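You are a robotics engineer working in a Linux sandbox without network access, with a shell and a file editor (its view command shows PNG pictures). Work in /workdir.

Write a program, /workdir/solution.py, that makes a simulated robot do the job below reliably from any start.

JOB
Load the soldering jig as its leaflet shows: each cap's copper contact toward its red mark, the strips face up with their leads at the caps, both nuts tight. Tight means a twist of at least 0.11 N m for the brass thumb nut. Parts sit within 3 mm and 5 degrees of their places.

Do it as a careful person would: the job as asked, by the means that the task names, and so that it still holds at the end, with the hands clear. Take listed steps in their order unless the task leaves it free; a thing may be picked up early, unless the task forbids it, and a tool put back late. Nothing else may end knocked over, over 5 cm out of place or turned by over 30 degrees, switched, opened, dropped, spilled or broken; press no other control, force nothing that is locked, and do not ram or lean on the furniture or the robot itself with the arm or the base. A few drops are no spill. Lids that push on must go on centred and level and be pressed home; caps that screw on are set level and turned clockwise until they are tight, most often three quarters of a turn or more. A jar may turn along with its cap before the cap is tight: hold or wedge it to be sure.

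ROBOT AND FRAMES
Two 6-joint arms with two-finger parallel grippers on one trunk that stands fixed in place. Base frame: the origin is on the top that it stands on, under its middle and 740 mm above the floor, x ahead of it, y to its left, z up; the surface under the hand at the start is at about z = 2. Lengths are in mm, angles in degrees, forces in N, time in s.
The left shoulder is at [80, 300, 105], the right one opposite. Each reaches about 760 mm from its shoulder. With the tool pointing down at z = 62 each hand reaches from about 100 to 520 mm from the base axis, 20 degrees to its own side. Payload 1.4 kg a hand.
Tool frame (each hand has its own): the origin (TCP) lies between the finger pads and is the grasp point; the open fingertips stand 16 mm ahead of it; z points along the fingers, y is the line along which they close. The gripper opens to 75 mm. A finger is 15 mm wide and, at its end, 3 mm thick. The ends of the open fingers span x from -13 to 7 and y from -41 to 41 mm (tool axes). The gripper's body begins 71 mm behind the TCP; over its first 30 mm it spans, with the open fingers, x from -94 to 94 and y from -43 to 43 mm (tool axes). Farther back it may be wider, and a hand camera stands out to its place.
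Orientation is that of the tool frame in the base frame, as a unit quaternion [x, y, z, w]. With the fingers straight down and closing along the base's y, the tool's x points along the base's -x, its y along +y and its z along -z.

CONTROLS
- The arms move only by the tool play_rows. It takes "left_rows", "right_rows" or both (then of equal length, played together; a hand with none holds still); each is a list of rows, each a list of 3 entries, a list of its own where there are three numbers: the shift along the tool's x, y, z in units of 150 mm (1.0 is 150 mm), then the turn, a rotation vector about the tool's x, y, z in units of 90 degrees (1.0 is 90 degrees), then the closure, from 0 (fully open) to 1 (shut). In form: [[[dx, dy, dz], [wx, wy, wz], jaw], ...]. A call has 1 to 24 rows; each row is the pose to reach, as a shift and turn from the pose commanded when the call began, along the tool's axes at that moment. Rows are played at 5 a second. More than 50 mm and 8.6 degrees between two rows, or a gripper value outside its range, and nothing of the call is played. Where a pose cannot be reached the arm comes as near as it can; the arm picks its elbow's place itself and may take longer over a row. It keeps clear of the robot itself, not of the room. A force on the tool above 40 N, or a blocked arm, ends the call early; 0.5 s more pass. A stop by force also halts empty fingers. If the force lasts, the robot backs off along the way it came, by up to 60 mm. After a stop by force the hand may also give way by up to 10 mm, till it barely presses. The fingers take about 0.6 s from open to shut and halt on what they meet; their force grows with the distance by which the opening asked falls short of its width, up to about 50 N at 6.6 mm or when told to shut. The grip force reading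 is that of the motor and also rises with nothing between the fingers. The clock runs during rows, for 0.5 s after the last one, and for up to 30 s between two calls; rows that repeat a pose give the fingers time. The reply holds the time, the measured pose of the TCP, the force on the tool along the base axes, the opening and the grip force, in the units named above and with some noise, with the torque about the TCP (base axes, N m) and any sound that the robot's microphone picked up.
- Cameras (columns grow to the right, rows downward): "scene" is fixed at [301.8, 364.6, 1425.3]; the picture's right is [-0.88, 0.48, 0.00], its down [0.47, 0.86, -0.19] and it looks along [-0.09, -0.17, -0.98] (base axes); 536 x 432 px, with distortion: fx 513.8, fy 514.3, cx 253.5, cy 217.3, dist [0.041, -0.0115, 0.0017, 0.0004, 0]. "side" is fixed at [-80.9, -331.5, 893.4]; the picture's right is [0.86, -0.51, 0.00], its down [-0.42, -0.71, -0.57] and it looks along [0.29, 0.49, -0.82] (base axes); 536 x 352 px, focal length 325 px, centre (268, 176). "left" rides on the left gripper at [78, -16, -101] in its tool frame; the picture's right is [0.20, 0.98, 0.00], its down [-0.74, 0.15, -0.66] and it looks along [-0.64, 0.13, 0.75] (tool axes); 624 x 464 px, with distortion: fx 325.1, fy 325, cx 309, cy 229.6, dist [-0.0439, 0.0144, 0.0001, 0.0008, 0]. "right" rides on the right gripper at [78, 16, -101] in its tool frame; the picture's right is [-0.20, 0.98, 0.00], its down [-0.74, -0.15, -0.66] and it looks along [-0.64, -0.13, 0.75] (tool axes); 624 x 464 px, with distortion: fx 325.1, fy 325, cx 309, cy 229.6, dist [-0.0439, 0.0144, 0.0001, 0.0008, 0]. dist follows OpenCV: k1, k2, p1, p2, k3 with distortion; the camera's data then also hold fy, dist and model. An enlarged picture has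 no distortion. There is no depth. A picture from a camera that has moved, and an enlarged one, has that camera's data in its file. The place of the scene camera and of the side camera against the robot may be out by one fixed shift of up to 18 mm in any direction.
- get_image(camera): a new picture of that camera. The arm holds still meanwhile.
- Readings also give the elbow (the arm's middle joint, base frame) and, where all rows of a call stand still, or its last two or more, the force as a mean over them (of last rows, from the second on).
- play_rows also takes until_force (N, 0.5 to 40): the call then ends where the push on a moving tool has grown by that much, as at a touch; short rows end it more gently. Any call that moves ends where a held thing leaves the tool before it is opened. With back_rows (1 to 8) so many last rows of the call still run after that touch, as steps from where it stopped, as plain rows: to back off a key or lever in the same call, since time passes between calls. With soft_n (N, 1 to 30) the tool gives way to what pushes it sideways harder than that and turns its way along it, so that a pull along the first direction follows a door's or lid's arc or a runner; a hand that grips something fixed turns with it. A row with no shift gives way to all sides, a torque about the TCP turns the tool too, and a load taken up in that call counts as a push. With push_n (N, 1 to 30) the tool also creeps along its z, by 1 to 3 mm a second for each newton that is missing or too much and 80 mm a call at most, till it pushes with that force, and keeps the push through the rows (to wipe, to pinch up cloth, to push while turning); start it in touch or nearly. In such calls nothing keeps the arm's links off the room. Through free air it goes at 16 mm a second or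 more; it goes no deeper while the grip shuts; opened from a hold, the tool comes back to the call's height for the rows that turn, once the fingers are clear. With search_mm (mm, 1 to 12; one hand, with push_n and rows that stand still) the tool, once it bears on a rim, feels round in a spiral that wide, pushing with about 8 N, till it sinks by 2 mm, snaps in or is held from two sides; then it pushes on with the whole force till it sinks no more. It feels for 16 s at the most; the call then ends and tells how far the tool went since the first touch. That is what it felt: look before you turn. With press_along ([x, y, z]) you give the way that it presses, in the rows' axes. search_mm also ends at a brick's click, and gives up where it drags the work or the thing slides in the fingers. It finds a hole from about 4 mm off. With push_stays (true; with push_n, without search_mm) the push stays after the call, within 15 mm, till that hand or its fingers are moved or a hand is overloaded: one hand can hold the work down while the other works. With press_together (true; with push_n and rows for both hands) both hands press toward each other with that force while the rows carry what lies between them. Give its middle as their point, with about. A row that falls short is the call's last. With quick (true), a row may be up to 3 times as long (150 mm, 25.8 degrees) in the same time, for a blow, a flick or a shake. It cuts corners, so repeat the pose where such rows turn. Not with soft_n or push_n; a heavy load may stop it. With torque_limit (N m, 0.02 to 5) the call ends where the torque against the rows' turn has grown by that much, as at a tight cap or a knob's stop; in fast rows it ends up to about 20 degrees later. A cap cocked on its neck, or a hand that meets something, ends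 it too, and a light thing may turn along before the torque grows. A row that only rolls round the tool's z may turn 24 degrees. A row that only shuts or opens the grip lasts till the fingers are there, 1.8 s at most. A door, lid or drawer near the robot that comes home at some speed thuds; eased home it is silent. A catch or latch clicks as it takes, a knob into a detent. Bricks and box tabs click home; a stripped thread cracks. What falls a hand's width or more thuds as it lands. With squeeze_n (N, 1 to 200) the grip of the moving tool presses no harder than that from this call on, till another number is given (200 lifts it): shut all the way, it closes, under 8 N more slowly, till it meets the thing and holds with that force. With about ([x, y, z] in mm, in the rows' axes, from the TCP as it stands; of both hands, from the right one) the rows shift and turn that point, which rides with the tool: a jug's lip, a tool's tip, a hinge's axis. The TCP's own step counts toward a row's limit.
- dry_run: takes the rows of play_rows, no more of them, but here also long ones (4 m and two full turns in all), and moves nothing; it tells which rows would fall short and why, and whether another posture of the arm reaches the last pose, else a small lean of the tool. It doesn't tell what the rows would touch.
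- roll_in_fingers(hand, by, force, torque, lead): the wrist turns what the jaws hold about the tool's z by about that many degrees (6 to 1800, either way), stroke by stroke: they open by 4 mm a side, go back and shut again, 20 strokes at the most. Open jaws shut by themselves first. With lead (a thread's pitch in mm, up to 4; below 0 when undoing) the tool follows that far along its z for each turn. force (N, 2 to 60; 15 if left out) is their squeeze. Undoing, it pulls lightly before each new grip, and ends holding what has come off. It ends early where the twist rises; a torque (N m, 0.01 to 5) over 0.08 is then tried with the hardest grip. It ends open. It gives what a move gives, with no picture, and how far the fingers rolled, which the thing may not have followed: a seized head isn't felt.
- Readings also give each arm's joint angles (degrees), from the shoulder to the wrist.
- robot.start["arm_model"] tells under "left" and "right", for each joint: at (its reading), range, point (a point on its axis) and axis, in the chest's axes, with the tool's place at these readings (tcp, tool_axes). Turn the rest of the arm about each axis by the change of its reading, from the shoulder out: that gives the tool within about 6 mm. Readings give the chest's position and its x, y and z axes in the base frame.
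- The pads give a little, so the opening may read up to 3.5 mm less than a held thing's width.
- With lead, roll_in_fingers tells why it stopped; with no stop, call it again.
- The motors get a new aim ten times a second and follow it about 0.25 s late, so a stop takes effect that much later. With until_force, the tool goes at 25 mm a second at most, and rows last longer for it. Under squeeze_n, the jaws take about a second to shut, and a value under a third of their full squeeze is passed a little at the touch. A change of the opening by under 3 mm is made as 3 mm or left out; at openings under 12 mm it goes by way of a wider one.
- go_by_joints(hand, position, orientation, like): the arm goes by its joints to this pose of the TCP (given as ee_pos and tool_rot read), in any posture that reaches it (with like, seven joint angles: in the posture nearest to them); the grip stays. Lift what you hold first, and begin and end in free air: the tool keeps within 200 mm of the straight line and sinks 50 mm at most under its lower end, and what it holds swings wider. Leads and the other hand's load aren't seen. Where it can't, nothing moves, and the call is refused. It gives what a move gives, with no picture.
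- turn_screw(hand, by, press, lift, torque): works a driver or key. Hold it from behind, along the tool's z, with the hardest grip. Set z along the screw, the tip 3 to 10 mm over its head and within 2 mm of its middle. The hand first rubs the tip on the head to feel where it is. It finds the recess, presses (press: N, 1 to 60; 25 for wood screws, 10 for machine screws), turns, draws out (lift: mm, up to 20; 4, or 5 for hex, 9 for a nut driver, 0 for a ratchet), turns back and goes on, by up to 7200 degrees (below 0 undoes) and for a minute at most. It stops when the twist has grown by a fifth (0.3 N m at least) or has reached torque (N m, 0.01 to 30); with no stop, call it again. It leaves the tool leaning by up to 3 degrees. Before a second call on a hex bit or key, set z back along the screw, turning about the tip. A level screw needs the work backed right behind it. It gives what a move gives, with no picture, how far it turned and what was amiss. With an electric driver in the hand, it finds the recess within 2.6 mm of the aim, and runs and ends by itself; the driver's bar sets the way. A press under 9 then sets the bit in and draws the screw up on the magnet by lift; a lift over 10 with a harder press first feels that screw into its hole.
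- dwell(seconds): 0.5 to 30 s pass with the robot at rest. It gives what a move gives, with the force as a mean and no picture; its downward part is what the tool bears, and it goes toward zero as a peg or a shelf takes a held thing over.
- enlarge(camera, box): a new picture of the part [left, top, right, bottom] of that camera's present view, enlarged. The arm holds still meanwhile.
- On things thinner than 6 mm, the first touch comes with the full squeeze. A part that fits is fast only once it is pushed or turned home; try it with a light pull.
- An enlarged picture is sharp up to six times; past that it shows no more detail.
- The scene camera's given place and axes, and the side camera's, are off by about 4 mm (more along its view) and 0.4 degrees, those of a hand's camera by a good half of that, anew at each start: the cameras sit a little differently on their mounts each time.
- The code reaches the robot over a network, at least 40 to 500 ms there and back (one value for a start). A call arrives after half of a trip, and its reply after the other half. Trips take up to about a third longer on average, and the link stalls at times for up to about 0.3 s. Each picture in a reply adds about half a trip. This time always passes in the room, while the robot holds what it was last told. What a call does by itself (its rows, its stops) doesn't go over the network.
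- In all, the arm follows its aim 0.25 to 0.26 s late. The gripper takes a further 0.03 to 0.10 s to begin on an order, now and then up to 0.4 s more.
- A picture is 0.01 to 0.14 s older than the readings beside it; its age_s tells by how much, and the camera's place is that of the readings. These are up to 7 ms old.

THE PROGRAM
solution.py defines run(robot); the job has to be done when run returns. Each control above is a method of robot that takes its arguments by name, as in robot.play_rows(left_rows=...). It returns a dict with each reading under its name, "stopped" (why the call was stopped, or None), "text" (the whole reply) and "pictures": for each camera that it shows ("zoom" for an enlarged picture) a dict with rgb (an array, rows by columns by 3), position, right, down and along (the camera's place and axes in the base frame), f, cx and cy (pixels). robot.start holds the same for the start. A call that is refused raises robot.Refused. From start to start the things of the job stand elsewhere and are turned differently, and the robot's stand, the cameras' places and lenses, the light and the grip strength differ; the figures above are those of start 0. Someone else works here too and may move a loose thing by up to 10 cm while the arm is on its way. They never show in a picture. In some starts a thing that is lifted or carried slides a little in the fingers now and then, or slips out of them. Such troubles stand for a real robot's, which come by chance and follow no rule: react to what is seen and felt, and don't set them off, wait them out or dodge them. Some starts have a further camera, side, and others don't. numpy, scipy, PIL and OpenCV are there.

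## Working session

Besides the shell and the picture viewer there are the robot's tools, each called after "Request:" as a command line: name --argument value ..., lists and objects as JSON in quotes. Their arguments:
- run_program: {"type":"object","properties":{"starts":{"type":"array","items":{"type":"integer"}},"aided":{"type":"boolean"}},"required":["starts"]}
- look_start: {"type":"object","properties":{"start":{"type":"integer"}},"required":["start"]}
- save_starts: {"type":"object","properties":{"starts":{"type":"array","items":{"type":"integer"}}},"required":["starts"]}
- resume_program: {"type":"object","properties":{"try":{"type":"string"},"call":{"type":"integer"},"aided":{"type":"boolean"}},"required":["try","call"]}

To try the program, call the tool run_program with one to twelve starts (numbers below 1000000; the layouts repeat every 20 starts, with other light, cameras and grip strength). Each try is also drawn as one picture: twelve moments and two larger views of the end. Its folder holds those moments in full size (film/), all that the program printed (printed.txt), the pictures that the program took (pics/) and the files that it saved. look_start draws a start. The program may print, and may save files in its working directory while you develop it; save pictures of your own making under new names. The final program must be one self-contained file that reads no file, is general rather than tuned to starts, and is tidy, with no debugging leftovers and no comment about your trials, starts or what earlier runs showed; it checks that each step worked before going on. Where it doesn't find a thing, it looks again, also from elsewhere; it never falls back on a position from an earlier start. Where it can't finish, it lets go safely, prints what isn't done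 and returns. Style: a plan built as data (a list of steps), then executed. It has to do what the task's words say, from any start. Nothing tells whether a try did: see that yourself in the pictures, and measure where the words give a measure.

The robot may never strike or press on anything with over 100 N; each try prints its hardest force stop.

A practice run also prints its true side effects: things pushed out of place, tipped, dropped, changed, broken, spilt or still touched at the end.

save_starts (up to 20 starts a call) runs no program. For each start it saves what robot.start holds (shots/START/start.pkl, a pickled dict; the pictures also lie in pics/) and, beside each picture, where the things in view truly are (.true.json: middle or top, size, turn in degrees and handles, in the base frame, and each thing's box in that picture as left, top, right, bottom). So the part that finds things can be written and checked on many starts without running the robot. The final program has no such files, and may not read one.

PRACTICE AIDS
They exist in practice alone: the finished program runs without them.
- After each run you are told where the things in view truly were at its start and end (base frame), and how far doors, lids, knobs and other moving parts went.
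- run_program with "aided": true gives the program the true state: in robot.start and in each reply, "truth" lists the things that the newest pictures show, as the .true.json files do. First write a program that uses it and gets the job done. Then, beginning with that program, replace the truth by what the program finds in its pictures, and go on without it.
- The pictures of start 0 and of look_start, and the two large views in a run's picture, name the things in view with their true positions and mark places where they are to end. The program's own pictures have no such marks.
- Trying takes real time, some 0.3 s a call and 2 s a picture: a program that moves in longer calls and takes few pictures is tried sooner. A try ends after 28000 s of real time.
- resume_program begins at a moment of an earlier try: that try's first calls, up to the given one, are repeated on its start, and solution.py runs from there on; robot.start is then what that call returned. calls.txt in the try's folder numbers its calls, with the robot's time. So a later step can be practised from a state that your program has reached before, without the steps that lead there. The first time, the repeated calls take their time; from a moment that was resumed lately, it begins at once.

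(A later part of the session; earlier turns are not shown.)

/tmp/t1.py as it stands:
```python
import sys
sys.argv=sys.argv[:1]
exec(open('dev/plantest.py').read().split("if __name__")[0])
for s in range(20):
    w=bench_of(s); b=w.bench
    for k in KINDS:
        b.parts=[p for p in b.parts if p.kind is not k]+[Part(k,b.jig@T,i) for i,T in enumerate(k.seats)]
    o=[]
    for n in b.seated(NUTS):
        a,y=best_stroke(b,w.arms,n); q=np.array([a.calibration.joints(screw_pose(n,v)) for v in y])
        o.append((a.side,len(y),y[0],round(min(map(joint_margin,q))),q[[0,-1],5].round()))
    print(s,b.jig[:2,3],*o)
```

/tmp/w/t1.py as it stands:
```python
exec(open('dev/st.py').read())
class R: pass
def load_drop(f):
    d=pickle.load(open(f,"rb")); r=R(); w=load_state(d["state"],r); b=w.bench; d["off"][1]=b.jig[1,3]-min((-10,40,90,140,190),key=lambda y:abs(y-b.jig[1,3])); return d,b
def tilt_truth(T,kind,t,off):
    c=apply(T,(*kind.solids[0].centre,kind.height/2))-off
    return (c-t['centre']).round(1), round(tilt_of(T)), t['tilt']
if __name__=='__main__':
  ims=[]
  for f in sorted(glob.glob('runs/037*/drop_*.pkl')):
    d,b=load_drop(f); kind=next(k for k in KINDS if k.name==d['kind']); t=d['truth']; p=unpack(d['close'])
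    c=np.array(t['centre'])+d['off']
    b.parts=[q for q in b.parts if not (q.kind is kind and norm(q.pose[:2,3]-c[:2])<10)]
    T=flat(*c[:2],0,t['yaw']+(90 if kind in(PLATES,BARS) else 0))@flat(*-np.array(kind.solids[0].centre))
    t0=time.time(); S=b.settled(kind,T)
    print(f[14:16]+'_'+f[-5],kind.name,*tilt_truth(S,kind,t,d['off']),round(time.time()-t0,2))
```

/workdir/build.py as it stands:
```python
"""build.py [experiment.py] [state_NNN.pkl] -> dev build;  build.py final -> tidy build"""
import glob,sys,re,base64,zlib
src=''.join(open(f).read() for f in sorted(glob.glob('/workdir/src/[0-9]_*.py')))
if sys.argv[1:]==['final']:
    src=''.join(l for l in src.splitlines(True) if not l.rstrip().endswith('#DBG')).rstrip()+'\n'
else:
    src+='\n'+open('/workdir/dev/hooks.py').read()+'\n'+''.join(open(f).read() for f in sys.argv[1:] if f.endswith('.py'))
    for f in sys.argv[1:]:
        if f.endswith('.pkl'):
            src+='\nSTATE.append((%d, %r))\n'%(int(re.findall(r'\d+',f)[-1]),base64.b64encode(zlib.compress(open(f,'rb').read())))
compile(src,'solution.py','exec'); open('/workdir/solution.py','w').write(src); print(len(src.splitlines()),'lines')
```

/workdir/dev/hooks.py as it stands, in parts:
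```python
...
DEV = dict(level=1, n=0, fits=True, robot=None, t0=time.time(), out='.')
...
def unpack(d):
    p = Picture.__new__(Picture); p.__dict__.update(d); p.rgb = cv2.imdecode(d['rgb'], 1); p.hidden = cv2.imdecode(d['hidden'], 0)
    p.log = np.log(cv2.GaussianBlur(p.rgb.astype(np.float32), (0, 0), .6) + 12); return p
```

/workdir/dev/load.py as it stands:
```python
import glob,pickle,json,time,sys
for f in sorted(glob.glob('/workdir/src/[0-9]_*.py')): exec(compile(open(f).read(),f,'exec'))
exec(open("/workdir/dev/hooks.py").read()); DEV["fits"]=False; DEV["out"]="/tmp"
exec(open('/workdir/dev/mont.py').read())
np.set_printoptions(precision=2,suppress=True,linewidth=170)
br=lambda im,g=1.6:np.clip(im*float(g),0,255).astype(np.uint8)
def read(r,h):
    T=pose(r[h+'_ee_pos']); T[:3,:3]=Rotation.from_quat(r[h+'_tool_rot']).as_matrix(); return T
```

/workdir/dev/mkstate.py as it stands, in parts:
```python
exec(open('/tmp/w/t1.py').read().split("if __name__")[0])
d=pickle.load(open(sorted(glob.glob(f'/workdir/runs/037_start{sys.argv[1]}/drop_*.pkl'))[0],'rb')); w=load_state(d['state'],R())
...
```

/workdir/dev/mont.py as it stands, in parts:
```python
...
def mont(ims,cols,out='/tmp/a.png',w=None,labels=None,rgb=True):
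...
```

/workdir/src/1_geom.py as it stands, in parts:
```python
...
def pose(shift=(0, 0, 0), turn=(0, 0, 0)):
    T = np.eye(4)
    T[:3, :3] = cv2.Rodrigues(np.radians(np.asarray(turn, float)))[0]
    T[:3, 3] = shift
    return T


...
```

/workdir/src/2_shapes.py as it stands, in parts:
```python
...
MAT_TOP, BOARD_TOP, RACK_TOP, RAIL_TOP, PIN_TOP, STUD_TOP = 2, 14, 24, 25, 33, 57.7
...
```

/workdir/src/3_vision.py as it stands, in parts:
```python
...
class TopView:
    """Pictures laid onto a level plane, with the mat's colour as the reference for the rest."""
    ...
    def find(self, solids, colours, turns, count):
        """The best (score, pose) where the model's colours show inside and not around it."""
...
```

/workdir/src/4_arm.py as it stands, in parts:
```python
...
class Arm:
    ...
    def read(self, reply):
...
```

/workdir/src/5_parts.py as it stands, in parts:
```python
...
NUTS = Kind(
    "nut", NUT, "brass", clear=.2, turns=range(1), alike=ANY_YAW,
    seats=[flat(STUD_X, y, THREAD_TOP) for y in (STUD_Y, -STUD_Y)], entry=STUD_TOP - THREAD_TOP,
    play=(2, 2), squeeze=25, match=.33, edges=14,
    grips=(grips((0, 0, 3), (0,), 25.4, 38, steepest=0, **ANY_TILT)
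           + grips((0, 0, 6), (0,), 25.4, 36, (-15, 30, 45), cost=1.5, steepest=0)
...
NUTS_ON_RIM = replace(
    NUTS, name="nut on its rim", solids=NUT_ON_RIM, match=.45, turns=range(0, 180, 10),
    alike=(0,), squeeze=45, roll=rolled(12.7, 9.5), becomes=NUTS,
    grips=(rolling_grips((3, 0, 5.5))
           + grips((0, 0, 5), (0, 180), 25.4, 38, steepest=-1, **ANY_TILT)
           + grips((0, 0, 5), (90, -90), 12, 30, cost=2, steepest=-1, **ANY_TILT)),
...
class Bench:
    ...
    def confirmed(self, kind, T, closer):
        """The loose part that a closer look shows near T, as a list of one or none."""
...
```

```bash
cd /workdir; cat dev/plantest.py; cat dev/full.py; cat dev/sumup.py
```

```text
exec(open('dev/load.py').read())
class R: pass
def bench_of(s):
    r=R(); r.start=pickle.load(open(f'shots/{s}/start.pkl','rb')); w=Worker(r); b=w.bench
    th={}
    for f in glob.glob(f'shots/{s}/pics/*.true.json'):
        for t in json.load(open(f))['things']: th[(t['name'],tuple(t['centre']))]=t
    th=list(th.values()); st=[t['centre'] for t in th if 'strip' in t['name']]
    b.jig=flat(st[0][0]-53.5,max(c[1] for c in st)+254); b.rack=b.jig@flat(68,-316); b.leaflet=b.jig@flat(280,0)
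    for t in th:
        n,c,y=t['name'],t['centre'],t['yaw']
        if 'switch cap' in n: b.parts.append(Part(CAPS,flat(*c[:2],2,y+180)))
        if 'strip' in n: b.parts.append(Part(STRIPS,flat(c[0]+14.5,c[1],24,0)))
        if 'plate' in n: b.parts.append(Part(PLATES,flat(*c[:2],2,y+90)@flat(7,0)))
        if 'bar' in n: b.parts.append(Part(BARS,flat(*c[:2],2,y+90)))
        if 'nut' in n: b.parts.append(Part(NUTS,flat(*c[:2],2,0)))
        if 'jig leaflet' in n: b.leaflet=flat(*c[:2],0,y+90)@flat(-96.5)
    return w
if __name__=='__main__':
  for s in map(int,sys.argv[1:]):
    w=bench_of(s); b=w.bench; o=[]; t0=time.time()
    for k in KINDS:
        for i in range(len(k.seats)):
            for leg in range(3):
                L=b.loose(k)
                if not L: break
                m=best_move(b,w.arms,k,())
                if m is None:
                    o.append('!!%s%s'%(k.name.split()[-1],[apply(inv(b.jig),p.pose[:3,3])[:2].round().tolist() for p in L])); L[0].pose=b.jig@k.seats[i]; L[0].seat=i; break
                p=m.part; pitch=90-np.degrees(np.arccos(m.grip.hand[2,0])); g=''
                a=m.arm; a.joints=a.calibration.joints(raised(m.origin@m.grip.hand,15))
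                try: route_to(a,raised(m.goal@m.grip.hand,k.entry+16),b.room(p),round(m.grip.width),(k,inv(m.grip.hand)))
                except Trouble: g='NOWAY'
                o.append('%s%s%.0f/p%d%s%s%s'%(k.name.split()[-1][0],m.arm.side[0].upper(),m.cost,round(-pitch),'l'*int(abs(m.grip.hand[2,1])>.05)+'o'*int(k is BARS and abs(m.grip.hand[1,3])>5),'' if m.seat is not None else '>',g)); p.pose=m.goal
                if m.seat is not None: p.seat=i; break
    print(s,b.jig[:2,3],*o,'%.0fs'%(time.time()-t0),flush=True)
def run(robot):
    R = Rec(robot, False); DEV['level'] = 2
    try:
        w = resumed(R) or Worker(R)
        for i, (name, step, *arguments) in enumerate(PLAN):
            if i < getattr(w, 'step', int(w.bench.jig is not None)): continue
            w.step = i; note('#', name)
            if 'truth' in robot.start and i: DEV['aided'] = w.bench.jig[:3, 3] - (50 * round((w.bench.jig[0, 3] - 205.5) / 50) + 205.5, min((-10, 40, 90, 140, 190), key=lambda y: abs(y - w.bench.jig[1, 3])), 0)
            step(w, *arguments)
            w.step = i + 1; checkpoint(w, name)
        note('ALL DONE', level=0)
    except Exception: note(traceback.format_exc(), level=0)
    finally: R.save()
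"""sumup.py RUN: true end state and incidents of each try, from its log."""
import sys,glob,pickle,re,numpy as np
for d in sorted(glob.glob('/workdir/runs/%s*'%sys.argv[1])):
    try: N=open(d+'/notes.txt').read().splitlines()
    except OSError: continue
    ent=[l for l in N if ' entered ' in l]; 
    print(d.split('/')[-1],'calls',N[-1][:12],'entered',len(ent),'engaged',sum(' engaged ' in l for l in N),'blocked',sum(' blocked ' in l for l in N),'notseen',sum('NOT seen' in l for l in N),'moves',sum('] move ' in l for l in N),'strokes',sum(' stroke ' in l for l in N))
    for l in N:
        if 'TROUBLE' in l or 'Error' in l or 'Trouble' in l: print('     ',l[:150])
```

```bash
cd /workdir; export OPENBLAS_NUM_THREADS=1; cat > /tmp/w/t11.py <<'E'
exec(open('/tmp/w/t1.py').read().split("if __name__")[0])
DEV['level']=2; ims=[]
for f in sorted(glob.glob('runs/037*/drop_*.pkl')):
    tag=f[14:16]+'_'+f[-5]
    d,b=load_drop(f); t=d['truth']
    if d['kind']!='nut' or abs(t['tilt']-90)>20: continue
    kind=NUTS_ON_RIM; p=unpack(d['close'])
    c=np.array(t['centre'])+d['off']
    b.parts=[q for q in b.parts if not (q.kind is NUTS and norm(q.pose[:2,3]-c[:2])<10)]
    tiles=[unpack(x) for x in d['tiles']]
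    top = next(s.z[1] for s in kind.solids if s.colour == kind.colour)
    view = TopView(tiles, b.jig, b.AREA, MAT_TOP + top, 2)
    found=view.find(kind.solids,(kind.colour,),kind.turns,len(kind.seats)+7)
    sc,T=min(found,key=lambda s:norm(s[1][:2,3]-c[:2]))
    r=b.confirmed(kind,T,lambda pts:p)
    print(tag,kind.name,'score %.2f'%sc,(T[:2,3]-c[:2]).round(), c,[(q.kind.name,(q.pose[:2,3]-c[:2]).round(1)) for q in r] or ('NONE',t['tilt']))
    ims.append(p.rgb)
mont(ims,3,w=400)
E
timeout 500 python3 /tmp/w/t11.py 2>&1 | tail -40; (timeout 560 python3 dev/plantest.py $(seq 0 9) > /tmp/w/p1.txt 2>&1 &  timeout 560 python3 dev/plantest.py $(seq 10 19) > /tmp/w/p2.txt 2>&1; wait); cat /tmp/w/p1.txt /tmp/w/p2.txt
```

```text
   spotted nut on its rim 0.61 44 [-50.78  26.36   1.98] -0.54 0.0 
       brass 128 0.74
       votes nut on its rim 0.89
40_5 nut on its rim score 0.49 [-1.  1.] [147.78 173.26  15.  ] [('nut on its rim', array([-2.3,  1.4]))]
   spotted nut on its rim 0.0 0 [ -54. -118.    0.] -0.04 0.0 
40_6 nut on its rim score 0.54 [-199.  -31.] [340.78  61.26  27.  ] ('NONE', 90)
   spotted nut on its rim 0.0 0 [ 132.   -170.     15.69] 63.87 0.0 
47_5 nut on its rim score 0.44 [ 209. -256.] [185.06  80.29  13.  ] ('NONE', 90)
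0 [205.5 140. ] cL0/p0 cL0/p0 cL0/p0 cL0/p0 cL2/p0 pL0/p0 sL2/p0 sL3/p15 sR4/p15 sR2/p0 sR0/p0 bL2/p0 nL1/p0 nR0/p0 4s
1 [255.5 -10. ] cL2/p-15 cL0/p0 cL0/p0 cL0/p0 cL0/p0 pL0/p0 sR2/p15 sR2/p0 sR0/p0 sR0/p0 sR0/p0 bR2/p0 nR10/p-15> nL0/p0 nR2/p0 10s
2 [255.5 190. ] cL0/p0 cL0/p0 cL0/p0 cL0/p0 cL10/p-15l> cL0/p0 pL0/p0 sL1/p0 sL2/p15 sL3/p15 sL6/p30 sR2/p15 bR8/p0> bL2/p0 nR7/p0> nL0/p0 nR10/p15> nL0/p0 11s
3 [255.5 140. ] cL0/p0 cL0/p0 cL0/p0 cL0/p0 cL2/p15 pL0/p0 sL2/p15 sL6/p30 sR6/p30 sR2/p15 sR1/p0 bL4/p15 nR7/p0> nL0/p0 nR12/p-30> nL0/p0 10s
4 [205.5 140. ] cL0/p0 cL0/p0 cL0/p0 cL0/p0 cL0/p0 pL0/p0 sL2/p0 sL3/p15 sR4/p15 sR2/p0 sR0/p0 bL2/p0 nR7/p0> nL0/p0 nR1/p0 9s
5 [256.5 -10. ] cL2/p-15 cL0/p0 cL0/p0 cL0/p0 cL4/p-15 pL0/p0 sR2/p15 sR2/p0 sR0/p0 sR0/p0 sR0/p0 bR2/p0 nR10/p-15> nL0/p0 nR13/p30> nR0/p0 12s
6 [255.5 190. ] cL0/p0 cL0/p0 cL0/p0 cL0/p0 cL2/p15 pL0/p0 sL1/p0 sL2/p15 sL3/p15 sL6/p30 sR2/p15 bL2/p0 nL2/p0 nR1/p0 4s
7 [255.5 -10. ] cL2/p-15 cL0/p0 cL0/p0 cL0/p0 cL0/p0 pL0/p0 sR2/p15 sR2/p0 sR0/p0 sR0/p0 sR0/p0 bR2/p0 nR12/p0l> nL0/p0 nR16/p-15l> nR0/p0 12s
8 [205.5 140. ] cL0/p0 cL0/p0 cL0/p0 cL0/p0 cL12/p15l> cL0/p0 pL0/p0 sL2/p0 sL3/p15 sR4/p15 sR2/p0 sR0/p0 bL2/p0 nR7/p0> nL0/p0 nR12/p0l> nR0/p0 13s
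9 [255.5 140. ] cL0/p0 cL0/p0 cL0/p0 cL0/p0 cL2/p0 pL0/p0 sL2/p15 sL6/p30 sR6/p30 sR2/p15 sR1/p0 bL4/p0 nR7/p0> nL0/p0 nR1/p0 9s
10 [255.5  90. ] cL0/p0 cL0/p0 cL0/p0 cL2/p-15 cL0/p0 pL0/p0 sR6/p0> sL0/p0 sR6/p30 sR2/p15 sR1/p0 sR0/p0 bL7/p15 nR7/p0> nL0/p0 nR1/p0 9s
11 [255.5 -10. ] cL2/p-15 cL0/p0 cL1/p0 cL3/p15 cL5/p-15 pL0/p0 sR2/p15 sR2/p0 sR0/p0 sR0/p0 sR0/p0 bR2/p0 nR10/p-15> nL0/p0 nR0/p0 13s
12 [255.5  90. ] cL0/p0 cL0/p0 cL0/p0 cL0/p0 cL0/p0 pL0/p0 sR6/p0> sL0/p0 sR6/p30 sR2/p15 sR1/p0 sR0/p0 bL4/p15 nR7/p0> nL0/p0 nR11/p-15> nR0/p0 11s
13 [205.5 140. ] cL0/p0 cL0/p0 cL0/p0 cL0/p0 cL5/p15 pL0/p0 sL2/p0 sL3/p15 sR4/p15 sR2/p0 sR0/p0 bL4/p15 nL0/p0 nR0/p0 4s
14 [255.5  40. ] cL0/p0 cL0/p0 cL0/p0 cL2/p-15 cL12/p30> cL0/p0 pL0/p0 sR6/p0> sL0/p0 sR2/p15 sR1/p0 sR0/p0 sR0/p0 bR4/p0 nR9/p0> nL2/p0 nR12/p-30> nR0/p0 12s
15 [255.5 140. ] cL0/p0 cL0/p0 cL0/p0 cL0/p0 cL1/p0 pL0/p0 sL2/p15 sL6/p30 sR6/p30 sR2/p15 sR1/p0 bL4/p0 nR7/p0> nL0/p0 nR13/p-30> nL0/p0 9s
16 [255.5  90. ] cL0/p0 cL0/p0 cL0/p0 cL0/p0 cL0/p0 pL0/p0 sR6/p0> sL0/p0 sR6/p30 sR2/p15 sR1/p0 sR0/p0 bR4/p15 nR7/p0> nL0/p0 nR13/p30> nR0/p0 11s
17 [255.5  90. ] cL0/p0 cL0/p0 cL0/p0 cL0/p0 cL2/p0 pL0/p0 sR6/p0> sL0/p0 sR6/p30 sR2/p15 sR1/p0 sR0/p0 bR17/p0o> bL2/p0 nR7/p0> nL0/p0 nR0/p0 14s
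18 [255.5 -10. ] cL2/p-15 cL0/p0 cL0/p0 cL2/p15 cL3/p0 pL0/p0 sR2/p15 sR2/p0 sR0/p0 sR0/p0 sR0/p0 bR2/p0 nR10/p-15> nL0/p0 nR0/p0 12s
19 [256.5  40. ] cL0/p0 cL0/p0 cL0/p0 cL0/p0 pL0/p0 sR6/p0> sL0/p0 sR2/p15 sR2/p0 sR0/p0 sR0/p0 bR4/p0 nR9/p0> nL2/p0 nR0/p0 12s
```

```bash
cd /workdir; cp -r src src_old9; python3 build.py dev/full.py
```

```text
2358 lines
```

Request:
run_program --starts '[72,76,81]'

```text
start 72: the program ran to its end; ended at 2081 s after 1103 calls; force stops 0; side effects: none; picture: runs/046_start72/film.png
truly, at the start (base frame, mm): blue switch cap middle [235.0, 391.0, 8.0], turned -125.0 degrees; short led strip middle [309.0, -164.0, 27.0], turned 180.0 degrees; blue switch cap middle [239.0, 508.0, 8.0], turned 102.0 degrees; short led strip middle [309.0, -195.0, 27.0], turned 180.0 degrees; blue switch cap middle [309.0, 429.0, 8.0], turned 175.0 degrees; short led strip middle [309.0, -226.0, 27.0], turned 180.0 degrees; blue switch cap middle [499.0, 416.0, 8.0], turned -66.0 degrees; short led strip middle [309.0, -257.0, 27.0], turned 180.0 degrees; blue switch cap middle [418.0, 413.0, 8.0], turned -127.0 degrees; short led strip middle [309.0, -288.0, 27.0], turned 180.0 degrees; keeper plate middle [357.0, 295.0, 13.0], turned 1.0 degrees; pressure bar middle [360.0, -99.0, 9.0], turned 173.0 degrees; brass thumb nut middle [473.0, -185.0, 9.0], turned 175.0 degrees; brass thumb nut middle [562.0, -183.0, 9.0], turned -6.0 degrees; scrap tray middle [315.0, -470.0, 16.0], turned -87.0 degrees; jig leaflet middle [638.0, 112.0, 135.0], turned -90.0 degrees
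truly, at the end (base frame, mm): blue switch cap middle [255.0, 38.0, 20.0], turned 179.0 degrees; short led strip middle [346.0, 194.0, 28.0], turned -180.0 degrees; blue switch cap middle [255.0, 194.0, 20.0], turned 180.0 degrees; short led strip middle [347.0, -14.0, 28.0], turned 180.0 degrees; blue switch cap middle [255.0, 90.0, 20.0], turned 180.0 degrees; short led strip middle [346.0, 142.0, 28.0], turned -180.0 degrees; blue switch cap middle [255.0, 142.0, 20.0], turned -180.0 degrees; short led strip middle [347.0, 38.0, 28.0], turned -180.0 degrees; blue switch cap middle [255.0, -14.0, 20.0], turned 180.0 degrees; short led strip middle [346.0, 90.0, 28.0], turned -180.0 degrees; keeper plate middle [248.0, 90.0, 28.0], turned -90.0 degrees; pressure bar middle [309.0, 90.0, 34.0], turned -90.0 degrees; brass thumb nut middle [309.0, -45.0, 47.0], turned 115.0 degrees; brass thumb nut middle [309.0, 225.0, 47.0], turned -164.0 degrees
[1103 1827] ALL DONE

start 76: the program ran to its end; ended at 2308 s after 996 calls; force stops 0; side effects: none; picture: runs/046_start76/film.png
truly, at the start (base frame, mm): blue switch cap middle [249.0, 392.0, 8.0], turned -147.0 degrees; short led strip middle [309.0, -164.0, 27.0], turned 180.0 degrees; blue switch cap middle [230.0, 513.0, 8.0], turned 7.0 degrees; short led strip middle [309.0, -195.0, 27.0], turned 180.0 degrees; blue switch cap middle [323.0, 400.0, 8.0], turned 168.0 degrees; short led strip middle [309.0, -226.0, 27.0], turned 180.0 degrees; blue switch cap middle [422.0, 477.0, 8.0], turned -145.0 degrees; short led strip middle [309.0, -257.0, 27.0], turned 180.0 degrees; blue switch cap middle [466.0, 388.0, 8.0], turned 128.0 degrees; short led strip middle [309.0,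 -288.0, 27.0], turned 180.0 degrees; keeper plate middle [365.0, 305.0, 13.0], turned 0.0 degrees; pressure bar middle [363.0, -117.0, 9.0], turned -5.0 degrees; brass thumb nut middle [502.0, -200.0, 9.0], turned -45.0 degrees; brass thumb nut middle [569.0, -212.0, 9.0], turned 41.0 degrees; scrap tray middle [315.0, -470.0, 16.0], turned -87.0 degrees; jig leaflet middle [631.0, 84.0, 135.0], turned -92.0 degrees
truly, at the end (base frame, mm): blue switch cap middle [255.0, -14.0, 20.0], turned 180.0 degrees; short led strip middle [346.0, 194.0, 28.0], turned 180.0 degrees; blue switch cap middle [255.0, 90.0, 20.0], turned -180.0 degrees; short led strip middle [346.0, 38.0, 28.0], turned -180.0 degrees; blue switch cap middle [255.0, 142.0, 20.0], turned -180.0 degrees; short led strip middle [346.0, 142.0, 28.0], turned 180.0 degrees; blue switch cap middle [255.0, 38.0, 20.0], turned 180.0 degrees; short led strip middle [347.0, -14.0, 28.0], turned -180.0 degrees; blue switch cap middle [255.0, 194.0, 20.0], turned -180.0 degrees; short led strip middle [347.0, 90.0, 28.0], turned -180.0 degrees; keeper plate middle [249.0, 90.0, 28.0], turned -90.0 degrees; pressure bar middle [310.0, 90.0, 34.0], turned 90.0 degrees; brass thumb nut middle [309.0, 225.0, 47.0], turned -168.0 degrees; brass thumb nut middle [309.0, -45.0, 47.0], turned -33.0 degrees
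Trying again: the right arm stopped: stopped in row 6 (right hand): the held thing left the tool; the commanded pose is now the measured one
[454  804] TROUBLE strip the right arm stopped: stopped in row 6 (right hand): the held thing left the tool; the commanded pose is now the measured one
[996 1893] ALL DONE

start 81: the program ran to its end; ended at 1858 s after 905 calls; force stops 0; side effects: none; picture: runs/046_start81/film.png
truly, at the start (base frame, mm): blue switch cap middle [248.0, 337.0, 8.0], turned -152.0 degrees; short led strip middle [309.0, -264.0, 27.0], turned 180.0 degrees; blue switch cap middle [262.0, 408.0, 8.0], turned 165.0 degrees; short led strip middle [309.0, -295.0, 27.0], turned 180.0 degrees; blue switch cap middle [325.0, 324.0, 8.0], turned 164.0 degrees; short led strip middle [309.0, -326.0, 27.0], turned 180.0 degrees; blue switch cap middle [394.0, 413.0, 8.0], turned 33.0 degrees; short led strip middle [309.0, -357.0, 27.0], turned 180.0 degrees; blue switch cap middle [429.0, 287.0, 8.0], turned -92.0 degrees; short led strip middle [309.0, -388.0, 27.0], turned 180.0 degrees; keeper plate middle [365.0, 205.0, 13.0], turned 0.0 degrees; pressure bar middle [374.0, -186.0, 9.0], turned 0.0 degrees; brass thumb nut middle [451.0, -259.0, 9.0], turned -111.0 degrees; brass thumb nut middle [535.0, -280.0, 9.0], turned -147.0 degrees; scrap tray middle [315.0, -570.0, 16.0], turned -87.0 degrees; carton of jig spares middle [580.0, 580.0, 50.0], turned -87.0 degrees
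truly, at the end (base frame, mm): blue switch cap middle [255.0, -10.0, 20.0], turned 180.0 degrees; short led strip middle [347.0, 42.0, 28.0], turned 180.0 degrees; blue switch cap middle [255.0, 94.0, 20.0], turned 179.0 degrees; short led strip middle [346.0, -10.0, 28.0], turned 180.0 degrees; blue switch cap middle [255.0, -114.0, 20.0], turned -180.0 degrees; short led strip middle [346.0, 94.0, 28.0], turned 180.0 degrees; blue switch cap middle [255.0, -62.0, 20.0], turned 180.0 degrees; short led strip middle [347.0, -62.0, 28.0], turned 180.0 degrees; blue switch cap middle [255.0, 42.0, 20.0], turned 180.0 degrees; short led strip middle [347.0, -114.0, 28.0], turned 180.0 degrees; keeper plate middle [248.0, -9.0, 28.0], turned -90.0 degrees; pressure bar middle [310.0, -11.0, 34.0], turned 90.0 degrees; brass thumb nut middle [309.0, 125.0, 47.0], turned 149.0 degrees; brass thumb nut middle [309.0, -145.0, 47.0], turned -22.0 degrees
[905 1668] ALL DONE
```

```bash
cd /workdir; python3 dev/sumup.py 046; grep -h -B1 " brass " runs/046*/notes.txt | grep -v "^--" | cut -c1-130 | head -70
```

```text
046_start72 calls [1103 1827]  entered 13 engaged 4 blocked 1 notseen 0 moves 16 strokes 34
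046_start76 calls [996 1893] A entered 12 engaged 4 blocked 0 notseen 1 moves 17 strokes 35
      [454  804] TROUBLE strip the right arm stopped: stopped in row 6 (right hand): the held thing left the tool; the commanded pose is now the measured on
046_start81 calls [905 1668] A entered 10 engaged 4 blocked 0 notseen 0 moves 14 strokes 35
[33   54]   spotted nut 0.7 43 [ 306.61 -272.89    1.96] 1.02 0.0 
[33   54]       brass 216 0.97
[35   56]   spotted nut 0.7 42 [ 217.74 -275.84    1.95] 9.43 0.0 
[35   56]       brass 216 0.98
[93  194]   spotted nut 0.75 46 [ 306.61 -272.86    1.94] -1.17 0.0 
[93  194]       brass 216 0.96
[95  196]   spotted nut 0.72 43 [ 217.65 -275.78    1.95] 7.22 0.0 
[95  196]       brass 216 0.98
[280  498]   spotted nut 0.75 46 [ 306.63 -272.85    1.95] 0.53 0.0 
[280  498]       brass 216 0.96
[282  500]   spotted nut 0.72 43 [ 217.63 -275.8     1.96] 9.99 0.0 
[282  500]       brass 216 0.98
[303  515]   spotted nut 0.8 49 [ 306.62 -272.83    1.96] 0.24 0.0 
[303  516]       brass 216 0.97
[304  516]   spotted nut 0.33 21 [ 239.77 -200.65   15.48] 0.02 0.0 
[304  516]       brass 49 0.22
[305  517]   spotted nut 0.55 33 [ 217.43 -275.59    1.95] 8.54 0.0 
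[305  517]       brass 216 1.0
[358  585]   spotted nut 0.75 46 [ 306.63 -272.82    1.98] -0.0 0.0 
[358  585]       brass 216 0.96
[359  586]   spotted nut 0.33 21 [ 239.75 -200.66   15.5 ] 0.02 0.0 
[359  586]       brass 49 0.2
[360  587]   spotted nut 0.68 41 [ 217.85 -275.78    1.97] 6.26 0.0 
[360  587]       brass 216 0.97
[375  599]   spotted nut 0.74 45 [ 306.61 -272.86    1.95] 0.07 0.0 
[375  599]       brass 216 0.96
[377  600]   spotted nut 0.47 28 [ 217.25 -275.31    1.93] 4.74 0.0 
[377  600]       brass 216 0.98
[560  890]   spotted nut 0.75 46 [ 306.59 -272.87    1.95] 0.24 0.0 
[560  890]       brass 216 0.97
[562  891]   spotted nut 0.63 38 [ 217.58 -275.82    1.94] 7.81 0.0 
[562  891]       brass 216 0.98
[582  907]   spotted nut 0.77 47 [ 306.6  -272.84    1.94] 0.04 0.0 
[582  907]       brass 216 0.97
[584  908]   spotted nut 0.5 30 [ 217.45 -275.89    1.94] 4.38 0.0 
[584  908]       brass 216 0.99
[639 1002]   spotted nut 0.77 47 [ 306.61 -272.82    1.97] 0.03 0.0 
[639 1002]       brass 216 0.97
[640 1003]   inspected nut 0 [ 0.09  0.08 -0.  ] -0.0 0.33
[640 1003]       brass 92 0.11
[652 1016]   spotted nut on its rim 0.53 32 [ 37.98 -62.95  27.12] -1.23 12.81 
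[652 1016]       brass 109 0.1
[659 1023]   spotted nut on its rim 0.7 35 [ 35.79 -91.49  28.31] 1.05 18.0 
[659 1023]       brass 83 0.0
[660 1024]   inspected nut 0 [ 0.11 -0.07 -0.  ] 0.0 0.35
[660 1024]       brass 92 0.1
[671 1037]   inspected nut 0 [ 0.21 -0.   -0.  ] 0.0 0.37
[671 1037]       brass 92 0.11
[680 1046]   spotted nut on its rim 0.85 22 [ 46.03 -89.61  25.35] -1.75 17.69 
[680 1046]       brass 11 0.91
[696 1057]   spotted nut 0.72 44 [ 306.6  -272.82    2.  ] 0.03 0.0 
[696 1057]       brass 216 0.97
[697 1058]   inspected nut 0 [-4.55  1.77  0.01] 0.0 0.35
[697 1058]       brass 148 0.08
[707 1069]   inspected nut 0 [ 0.13 -0.04  0.  ] -0.0 0.35
[707 1069]       brass 92 0.1
[709 1071]   spotted nut on its rim 0.46 30 [ 37.37 -64.22  27.24] -1.39 14.38 
[709 1071]       brass 100 0.03
[717 1079]   inspected nut 0 [ 0.13 -0.11 -0.  ] 0.0 0.33
[717 1079]       brass 92 0.1
[728 1092]   inspected nut 0 [ 0.26  0.03 -0.  ] 0.0 0.37
[728 1092]       brass 92 0.12
[736 1099]   spotted nut on its rim 0.48 26 [42.31 92.63 25.92] -12.44 0.0 
[736 1099]       brass 106 0.06
[811 1210]   inspected nut 0 [ 0.23 -0.19 -0.  ] -0.0 0.87
[811 1210]       brass 92 0.96
[820 1214]   spotted nut 0.82 55 [ 58.39 135.54  59.16] 1.21 0.0 
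[820 1214]       brass 213 0.98
[829 1222]   spotted nut 0.63 38 [ 217.49 -275.72    1.94] 7.95 0.0 
[829 1222]       brass 216 0.98
```

```bash
cd /workdir; grep -n -A25 "TROUBLE strip" runs/046_start76/notes.txt | cut -c1-170; grep -n -B14 "TROUBLE strip" runs/046_start76/notes.txt | cut -c1-170
```

```text
378:[454  804] TROUBLE strip the right arm stopped: stopped in row 6 (right hand): the held thing left the tool; the commanded pose is now the measured one
379-[457  806]     route 57.05 3
380-[459  810] == checkpoint 459 strip
381-[460  811]   inspected strip 1 [-0.55 -0.27  0.  ] 0.02 1.0
382-[461  812]   inspected strip 0 [-0.39  0.03  0.  ] -0.21 1.0
383-[462  813]   inspected strip 2 [0.   0.22 0.01] 0.1 1.0
384-[471  820]   spotted pressure bar 1.0 216 [ 107.7  -207.53    1.67] 84.58 0.0 
385-[472  822]   spotted strip 0.94 219 [  67.86 -284.76   24.14] -0.51 0.0 
386-[473  823]   spotted strip 0.96 219 [  69.25 -346.93   24.04] -0.32 0.0 
387-[474  824]   spotted nut 0.93 53 [ 314.5  -301.42    1.98] 4.74 0.0 
388-[474  824]       brass 216 0.96
389-[474  824]       collar 0.04 0.03
390-[475  825]   spotted nut 0.93 53 [ 246.58 -290.11    1.98] 8.02 0.0 
391-[475  825]       brass 216 0.95
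392-[475  825]       collar 0.04 0.04
393-[475  825] move strip 3 right 2.12 [  67.86 -284.76   24.14] 0.0 to [105. -52.  25.] 10.4 [-0.26  0.  ]
394-[478  828]     route 26.5 3
395-[480  832]     looked strip [-1.87  0.04  1.86] [-0.12  0.28  0.26] 0.86 171
396-[483  835]     looked strip [ 1.23 -0.01 -0.97] [-0.   -0.02  0.05] 0.9 429
397-[485  837]       settle [-0.26 -0.01  0.33] [-0.17  0.    0.19]
398-[486  838]     at grasp [0.61 1.11 0.14] [-0.19  0.02  0.07] [ 0.05 -0.26  1.57]
399-[487  840]     gripped 9.5 26.7 [0.93 0.58 0.6 ] [-0.07  0.02  0.06]
400-[488  842]     route 23.17 3
401-[491  847]     jig seen [ 0.16 -0.8   0.74] [ 0.06  0.17 -0.21] 0.83 1051
402-[491  848]       learnt [1.13 1.37 2.1  1.63 0.56 0.93 0.77 1.81]
403-[492  849]     held [-0.09  0.26  0.35] [0.24 0.28 0.29] 0.92 181
364-[437  774]       down 6.0 4.89 [2.87 3.37 8.22]
365-[437  774]     rim [-0.62  0.67  2.49] [ 0.53 -0.31 -0.03] [2.87 3.37 8.22]
366-[438  777]       settle [0.79 0.13 1.61] [ 0.07 -0.32  0.03]
367-[439  780]       settle [0.43 0.42 0.06] [ 0.05  0.06 -0.15]
368-[441  789]     entered [-0.01 -1.   -0.  ] 14 [ 0.65 -0.91 -2.26] [-0.1   0.33 -0.04] [-1.66 -2.14  3.2 ] 
369-[443  790] == checkpoint 443 strip
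370-[443  791] move strip 3 right 2.12 [  67.83 -346.84   24.18] 0.0 to [105. -52.  25.] 10.4 [-0.26  0.  ]
371-[444  792]     route 15.16 3
372-[446  795]     looked strip [-1.96 -0.84  2.12] [-0.12  0.24  0.23] 0.85 170
373-[449  797]     looked strip [ 1.1   0.46 -1.27] [-0.01  0.09  0.14] 0.9 433
374-[451  800]       settle [-0.85 -0.88 -0.28] [ 0.08  0.16 -0.02]
375-[452  801]     at grasp [-0.08 -0.11  0.1 ] [ 0.05  0.06 -0.24] [ 0.17 -0.48  1.33]
376-[453  803]     gripped 9.5 26.1 [-0.46 -0.75  0.79] [-0.04  0.04 -0.12]
377-[454  804]    STOPPED right stopped in row 6 (right hand): the held thing left the tool; the commanded pose is now the measured one []
378:[454  804] TROUBLE strip the right arm stopped: stopped in row 6 (right hand): the held thing left the tool; the commanded pose is now the measured one
```

```bash
cd /workdir; awk -F'[][ ]+' '$2>=620 && $2<=835' runs/046_start72/notes.txt | grep -v "settle\|down \|route\|learnt" | cut -c1-150 | head -120
```

```text
[620  979]     landed [-0.87  0.13 -0.74] [2.88 3.18 6.6 ] 
[622  984] == checkpoint 622 pressure bar
[625  990]   inspected strip 0 [-0.47 -0.07  0.02] -0.0 1.0
[626  991]   inspected strip 1 [-0.44  0.28  0.01] 0.02 1.0
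[627  992]   inspected strip 2 [-0.36  0.24  0.01] -0.02 1.0
[628  993]   inspected strip 3 [0.19 0.21 0.  ] -0.0 1.0
[629  994]   inspected strip 4 [0.4  0.24 0.  ] -0.02 1.0
[630  995]   inspected pressure bar 0 [-0.78  0.37  0.02] -0.06 0.86
[639 1002]   spotted nut 0.77 47 [ 306.61 -272.82    1.97] 0.03 0.0 
[639 1002]       brass 216 0.97
[639 1002]       collar 0.05 0.07
[640 1003]   inspected nut 0 [ 0.09  0.08 -0.  ] -0.0 0.33
[640 1003]       brass 92 0.11
[641 1004]   spotted nut 0.0 0 [ 46. 118.   0.] 0.02 0.0 
[641 1004]   spotted upturned nut 0.0 0 [ 46. 118.   0.] -179.98 0.0 
[642 1005]   spotted nut 0.0 0 [ 46. -50.   0.] 0.02 0.0 
[642 1005]   spotted upturned nut 0.0 0 [ 46. -50.   0.] -179.98 0.0 
[643 1006]   inspected nut 1 [ 3.8   4.2  -0.02] -4.0 0.21
[644 1007]   spotted nut 0.0 0 [  46. -126.    0.] 0.02 0.0 
[644 1007]   spotted upturned nut 0.0 0 [  46. -126.    0.] -179.98 0.0 
[645 1008]   spotted nut 0.0 0 [46. -8.  0.] 0.02 0.0 
[645 1009]   spotted upturned nut 0.0 0 [46. -8.  0.] -179.98 0.0 
[646 1009]   spotted nut 0.0 0 [ 46. -28.   0.] 0.02 0.0 
[646 1010]   spotted upturned nut 0.0 0 [ 46. -28.   0.] -179.98 0.0 
[647 1010]   spotted nut 0.0 0 [ 46. -68.   0.] 0.02 0.0 
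[647 1011]   spotted upturned nut 0.0 0 [ 46. -68.   0.] -179.98 0.0 
[648 1012]   spotted nut 0.0 0 [ 46. -94.   0.] 0.02 0.0 
[648 1012]   spotted upturned nut 0.0 0 [ 46. -94.   0.] -179.98 0.0 
[649 1013]   spotted nut 0.0 0 [46. 84.  0.] 0.02 0.0 
[649 1013]   spotted upturned nut 0.0 0 [46. 84.  0.] -179.98 0.0 
[650 1015]   inspected nut 0 [ 0.15 -0.03 -0.  ] 0.0 0.31
[651 1015]   spotted nut on its rim 0.37 19 [ 41.81 114.35  25.  ] 9.3 0.0 
[652 1016]   spotted nut on its rim 0.53 32 [ 37.98 -62.95  27.12] -1.23 12.81 
[652 1016]       brass 109 0.1
[653 1018]   spotted nut on its rim 0.07 5 [ 41.02 -26.32  26.51] 0.87 32.44 
[654 1018]   inspected nut 1 [ 4.04  5.12 -0.03] -4.0 0.25
[655 1019]   spotted nut on its rim 0.25 15 [  38.81 -113.48   26.09] 8.57 0.0 
[656 1020]   spotted nut on its rim 0.39 21 [ 41.45 -14.28  25.8 ] 1.98 0.0 
[657 1021]   spotted nut on its rim 0.37 19 [ 41.2  -81.43  25.02] -1.33 0.0 
[658 1022]   spotted nut on its rim 0.43 23 [42.46 92.76 25.91] -13.58 0.0 
[659 1023]   spotted nut on its rim 0.7 35 [ 35.79 -91.49  28.31] 1.05 18.0 
[659 1023]       brass 83 0.0
[660 1024]   inspected nut 0 [ 0.11 -0.07 -0.  ] 0.0 0.35
[660 1024]       brass 92 0.1
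[661 1025]   spotted nut 0.0 0 [ 46. 118.   0.] 0.02 0.0 
[661 1026]   spotted upturned nut 0.0 0 [ 46. 118.   0.] -179.98 0.0 
[662 1027]   spotted nut 0.0 0 [ 46. -50.   0.] 0.02 0.0 
[662 1027]   spotted upturned nut 0.0 0 [ 46. -50.   0.] -179.98 0.0 
[663 1028]   inspected nut 1 [ 3.93  5.11 -0.03] -4.0 0.25
[664 1029]   spotted nut 0.0 0 [  46. -126.    0.] 0.02 0.0 
[664 1029]   spotted upturned nut 0.0 0 [  46. -126.    0.] -179.98 0.0 
[665 1030]   spotted nut 0.0 0 [46. -8.  0.] 0.02 0.0 
[665 1030]   spotted upturned nut 0.0 0 [46. -8.  0.] -179.98 0.0 
[666 1031]   spotted nut 0.0 0 [ 46. -28.   0.] 0.02 0.0 
[666 1031]   spotted upturned nut 0.0 0 [ 46. -28.   0.] -179.98 0.0 
[667 1032]   spotted nut 0.0 0 [ 46. -68.   0.] 0.02 0.0 
[667 1032]   spotted upturned nut 0.0 0 [ 46. -68.   0.] -179.98 0.0 
[668 1033]   spotted nut 0.0 0 [ 46. -94.   0.] 0.02 0.0 
[668 1033]   spotted upturned nut 0.0 0 [ 46. -94.   0.] -179.98 0.0 
[669 1034]   spotted nut 0.0 0 [46. 84.  0.] 0.02 0.0 
[669 1034]   spotted upturned nut 0.0 0 [46. 84.  0.] -179.98 0.0 
[670 1035]   spotted nut 0.27 17 [16.9  49.55 29.06] 0.05 0.0 
[670 1035]   spotted upturned nut 0.0 0 [46. 46.  0.] -179.98 0.0 
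[671 1037]   inspected nut 0 [ 0.21 -0.   -0.  ] 0.0 0.37
[671 1037]       brass 92 0.11
[672 1038]   spotted nut on its rim 0.44 23 [ 41.52 119.14  25.  ] -6.7 0.0 
[673 1039]   spotted nut on its rim 0.32 23 [ 37.33 -62.81  27.25] -6.38 12.4 
[674 1040]   spotted nut on its rim 0.23 17 [ 40.42 -25.4   26.86] -1.99 31.34 
[675 1041]   inspected nut 1 [ 4.04  5.12 -0.03] -4.0 0.27
[676 1042]   spotted nut on its rim 0.29 17 [  39.23 -114.94   25.97] 13.36 0.0 
[677 1043]   spotted nut on its rim 0.39 21 [ 41.42 -14.25  25.8 ] 2.31 0.0 
[678 1044]   spotted nut on its rim 0.42 22 [ 41.24 -84.16  25.04] 1.78 0.0 
[679 1045]   spotted nut on its rim 0.42 23 [40.65 91.1  25.98] -0.82 5.77 
[680 1046]   spotted nut on its rim 0.85 22 [ 46.03 -89.61  25.35] -1.75 17.69 
[680 1046]       brass 11 0.91
[681 1047]   spotted nut on its rim 0.36 19 [41.06 21.21 25.05] -1.41 0.0 
[681 1047] == checkpoint 681 lay the pressure bar on its studs
[681 1047] # put the nuts on the studs
[682 1048]   inspected strip 0 [-0.46 -0.07  0.01] 0.0 1.0
[683 1049]   inspected strip 1 [-0.43  0.28  0.01] 0.02 1.0
[684 1049]   inspected strip 2 [-0.34  0.23  0.01] -0.01 1.0
[685 1050]   inspected strip 3 [0.17 0.21 0.  ] -0.0 1.0
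[686 1051]   inspected strip 4 [0.4  0.24 0.  ] -0.01 1.0
[687 1052]   inspected pressure bar 0 [-0.78  0.51  0.01] -0.06 0.86
[696 1057]   spotted nut 0.72 44 [ 306.6  -272.82    2.  ] 0.03 0.0 
[696 1057]       brass 216 0.97
[696 1057]       collar 0.05 0.07
[697 1058]   inspected nut 0 [-4.55  1.77  0.01] 0.0 0.35
[697 1058]       brass 148 0.08
[698 1059]   spotted nut 0.0 0 [ 46. 118.   0.] 0.02 0.0 
[698 1059]   spotted upturned nut 0.0 0 [ 46. 118.   0.] -179.98 0.0 
[699 1060]   spotted nut 0.0 0 [ 46. -50.   0.] 0.02 0.0 
[699 1060]   spotted upturned nut 0.0 0 [ 46. -50.   0.] -179.98 0.0 
[700 1061]   inspected nut 1 [ 4.05  5.06 -0.03] -4.0 0.32
[701 1062]   spotted nut 0.0 0 [  46. -126.    0.] 0.02 0.0 
[701 1062]   spotted upturned nut 0.0 0 [  46. -126.    0.] -179.98 0.0 
[702 1063]   spotted nut 0.0 0 [46.  0.  0.] 0.02 0.0 
[702 1063]   spotted upturned nut 0.0 0 [46.  0.  0.] -179.98 0.0 
[703 1064]   spotted nut 0.0 0 [ 46. -28.   0.] 0.02 0.0 
[703 1064]   spotted upturned nut 0.0 0 [ 46. -28.   0.] -179.98 0.0 
[704 1065]   spotted nut 0.0 0 [ 46. -68.   0.] 0.02 0.0 
[704 1066]   spotted upturned nut 0.0 0 [ 46. -68.   0.] -179.98 0.0 
[705 1067]   spotted nut 0.0 0 [ 46. -94.   0.] 0.02 0.0 
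[705 1067]   spotted upturned nut 0.0 0 [ 46. -94.   0.] -179.98 0.0 
[706 1068]   spotted nut 0.26 15 [34.09 46.67 28.07] 0.07 7.78 
[706 1068]   spotted upturned nut 0.0 0 [46. 40.  0.] -179.98 0.0 
[707 1069]   inspected nut 0 [ 0.13 -0.04  0.  ] -0.0 0.35
[707 1069]       brass 92 0.1
[708 1070]   spotted nut on its rim 0.4 21 [ 41.61 114.33  24.99] 7.14 0.0 
[709 1071]   spotted nut on its rim 0.46 30 [ 37.37 -64.22  27.24] -1.39 14.38 
[709 1071]       brass 100 0.03
[710 1072]   inspected nut 1 [ 3.89  4.21 -0.03] -4.0 0.21
[711 1073]   spotted nut on its rim 0.44 23 [  44.11 -116.36   25.84] 14.0 5.99 
[712 1074]   spotted nut on its rim 0.37 19 [ 41.45 -34.31  25.01] 6.1 0.0 
[713 1075]   spotted nut on its rim 0.19 15 [25.25  1.75 29.17] 1.37 9.18 
[714 1076]   spotted nut on its rim 0.22 17 [ 28.57 -66.33  27.04] -5.97 0.0 
[715 1077]   spotted nut on its rim 0.43 23 [42.57 92.83 25.92] -14.46 0.0 
[716 1078]   spotted nut on its rim 0.39 20 [ 41.22 -84.17  25.03] 0.13 0.0 
[717 1079]   inspected nut 0 [ 0.13 -0.11 -0.  ] 0.0 0.33
[717 1079]       brass 92 0.1
```

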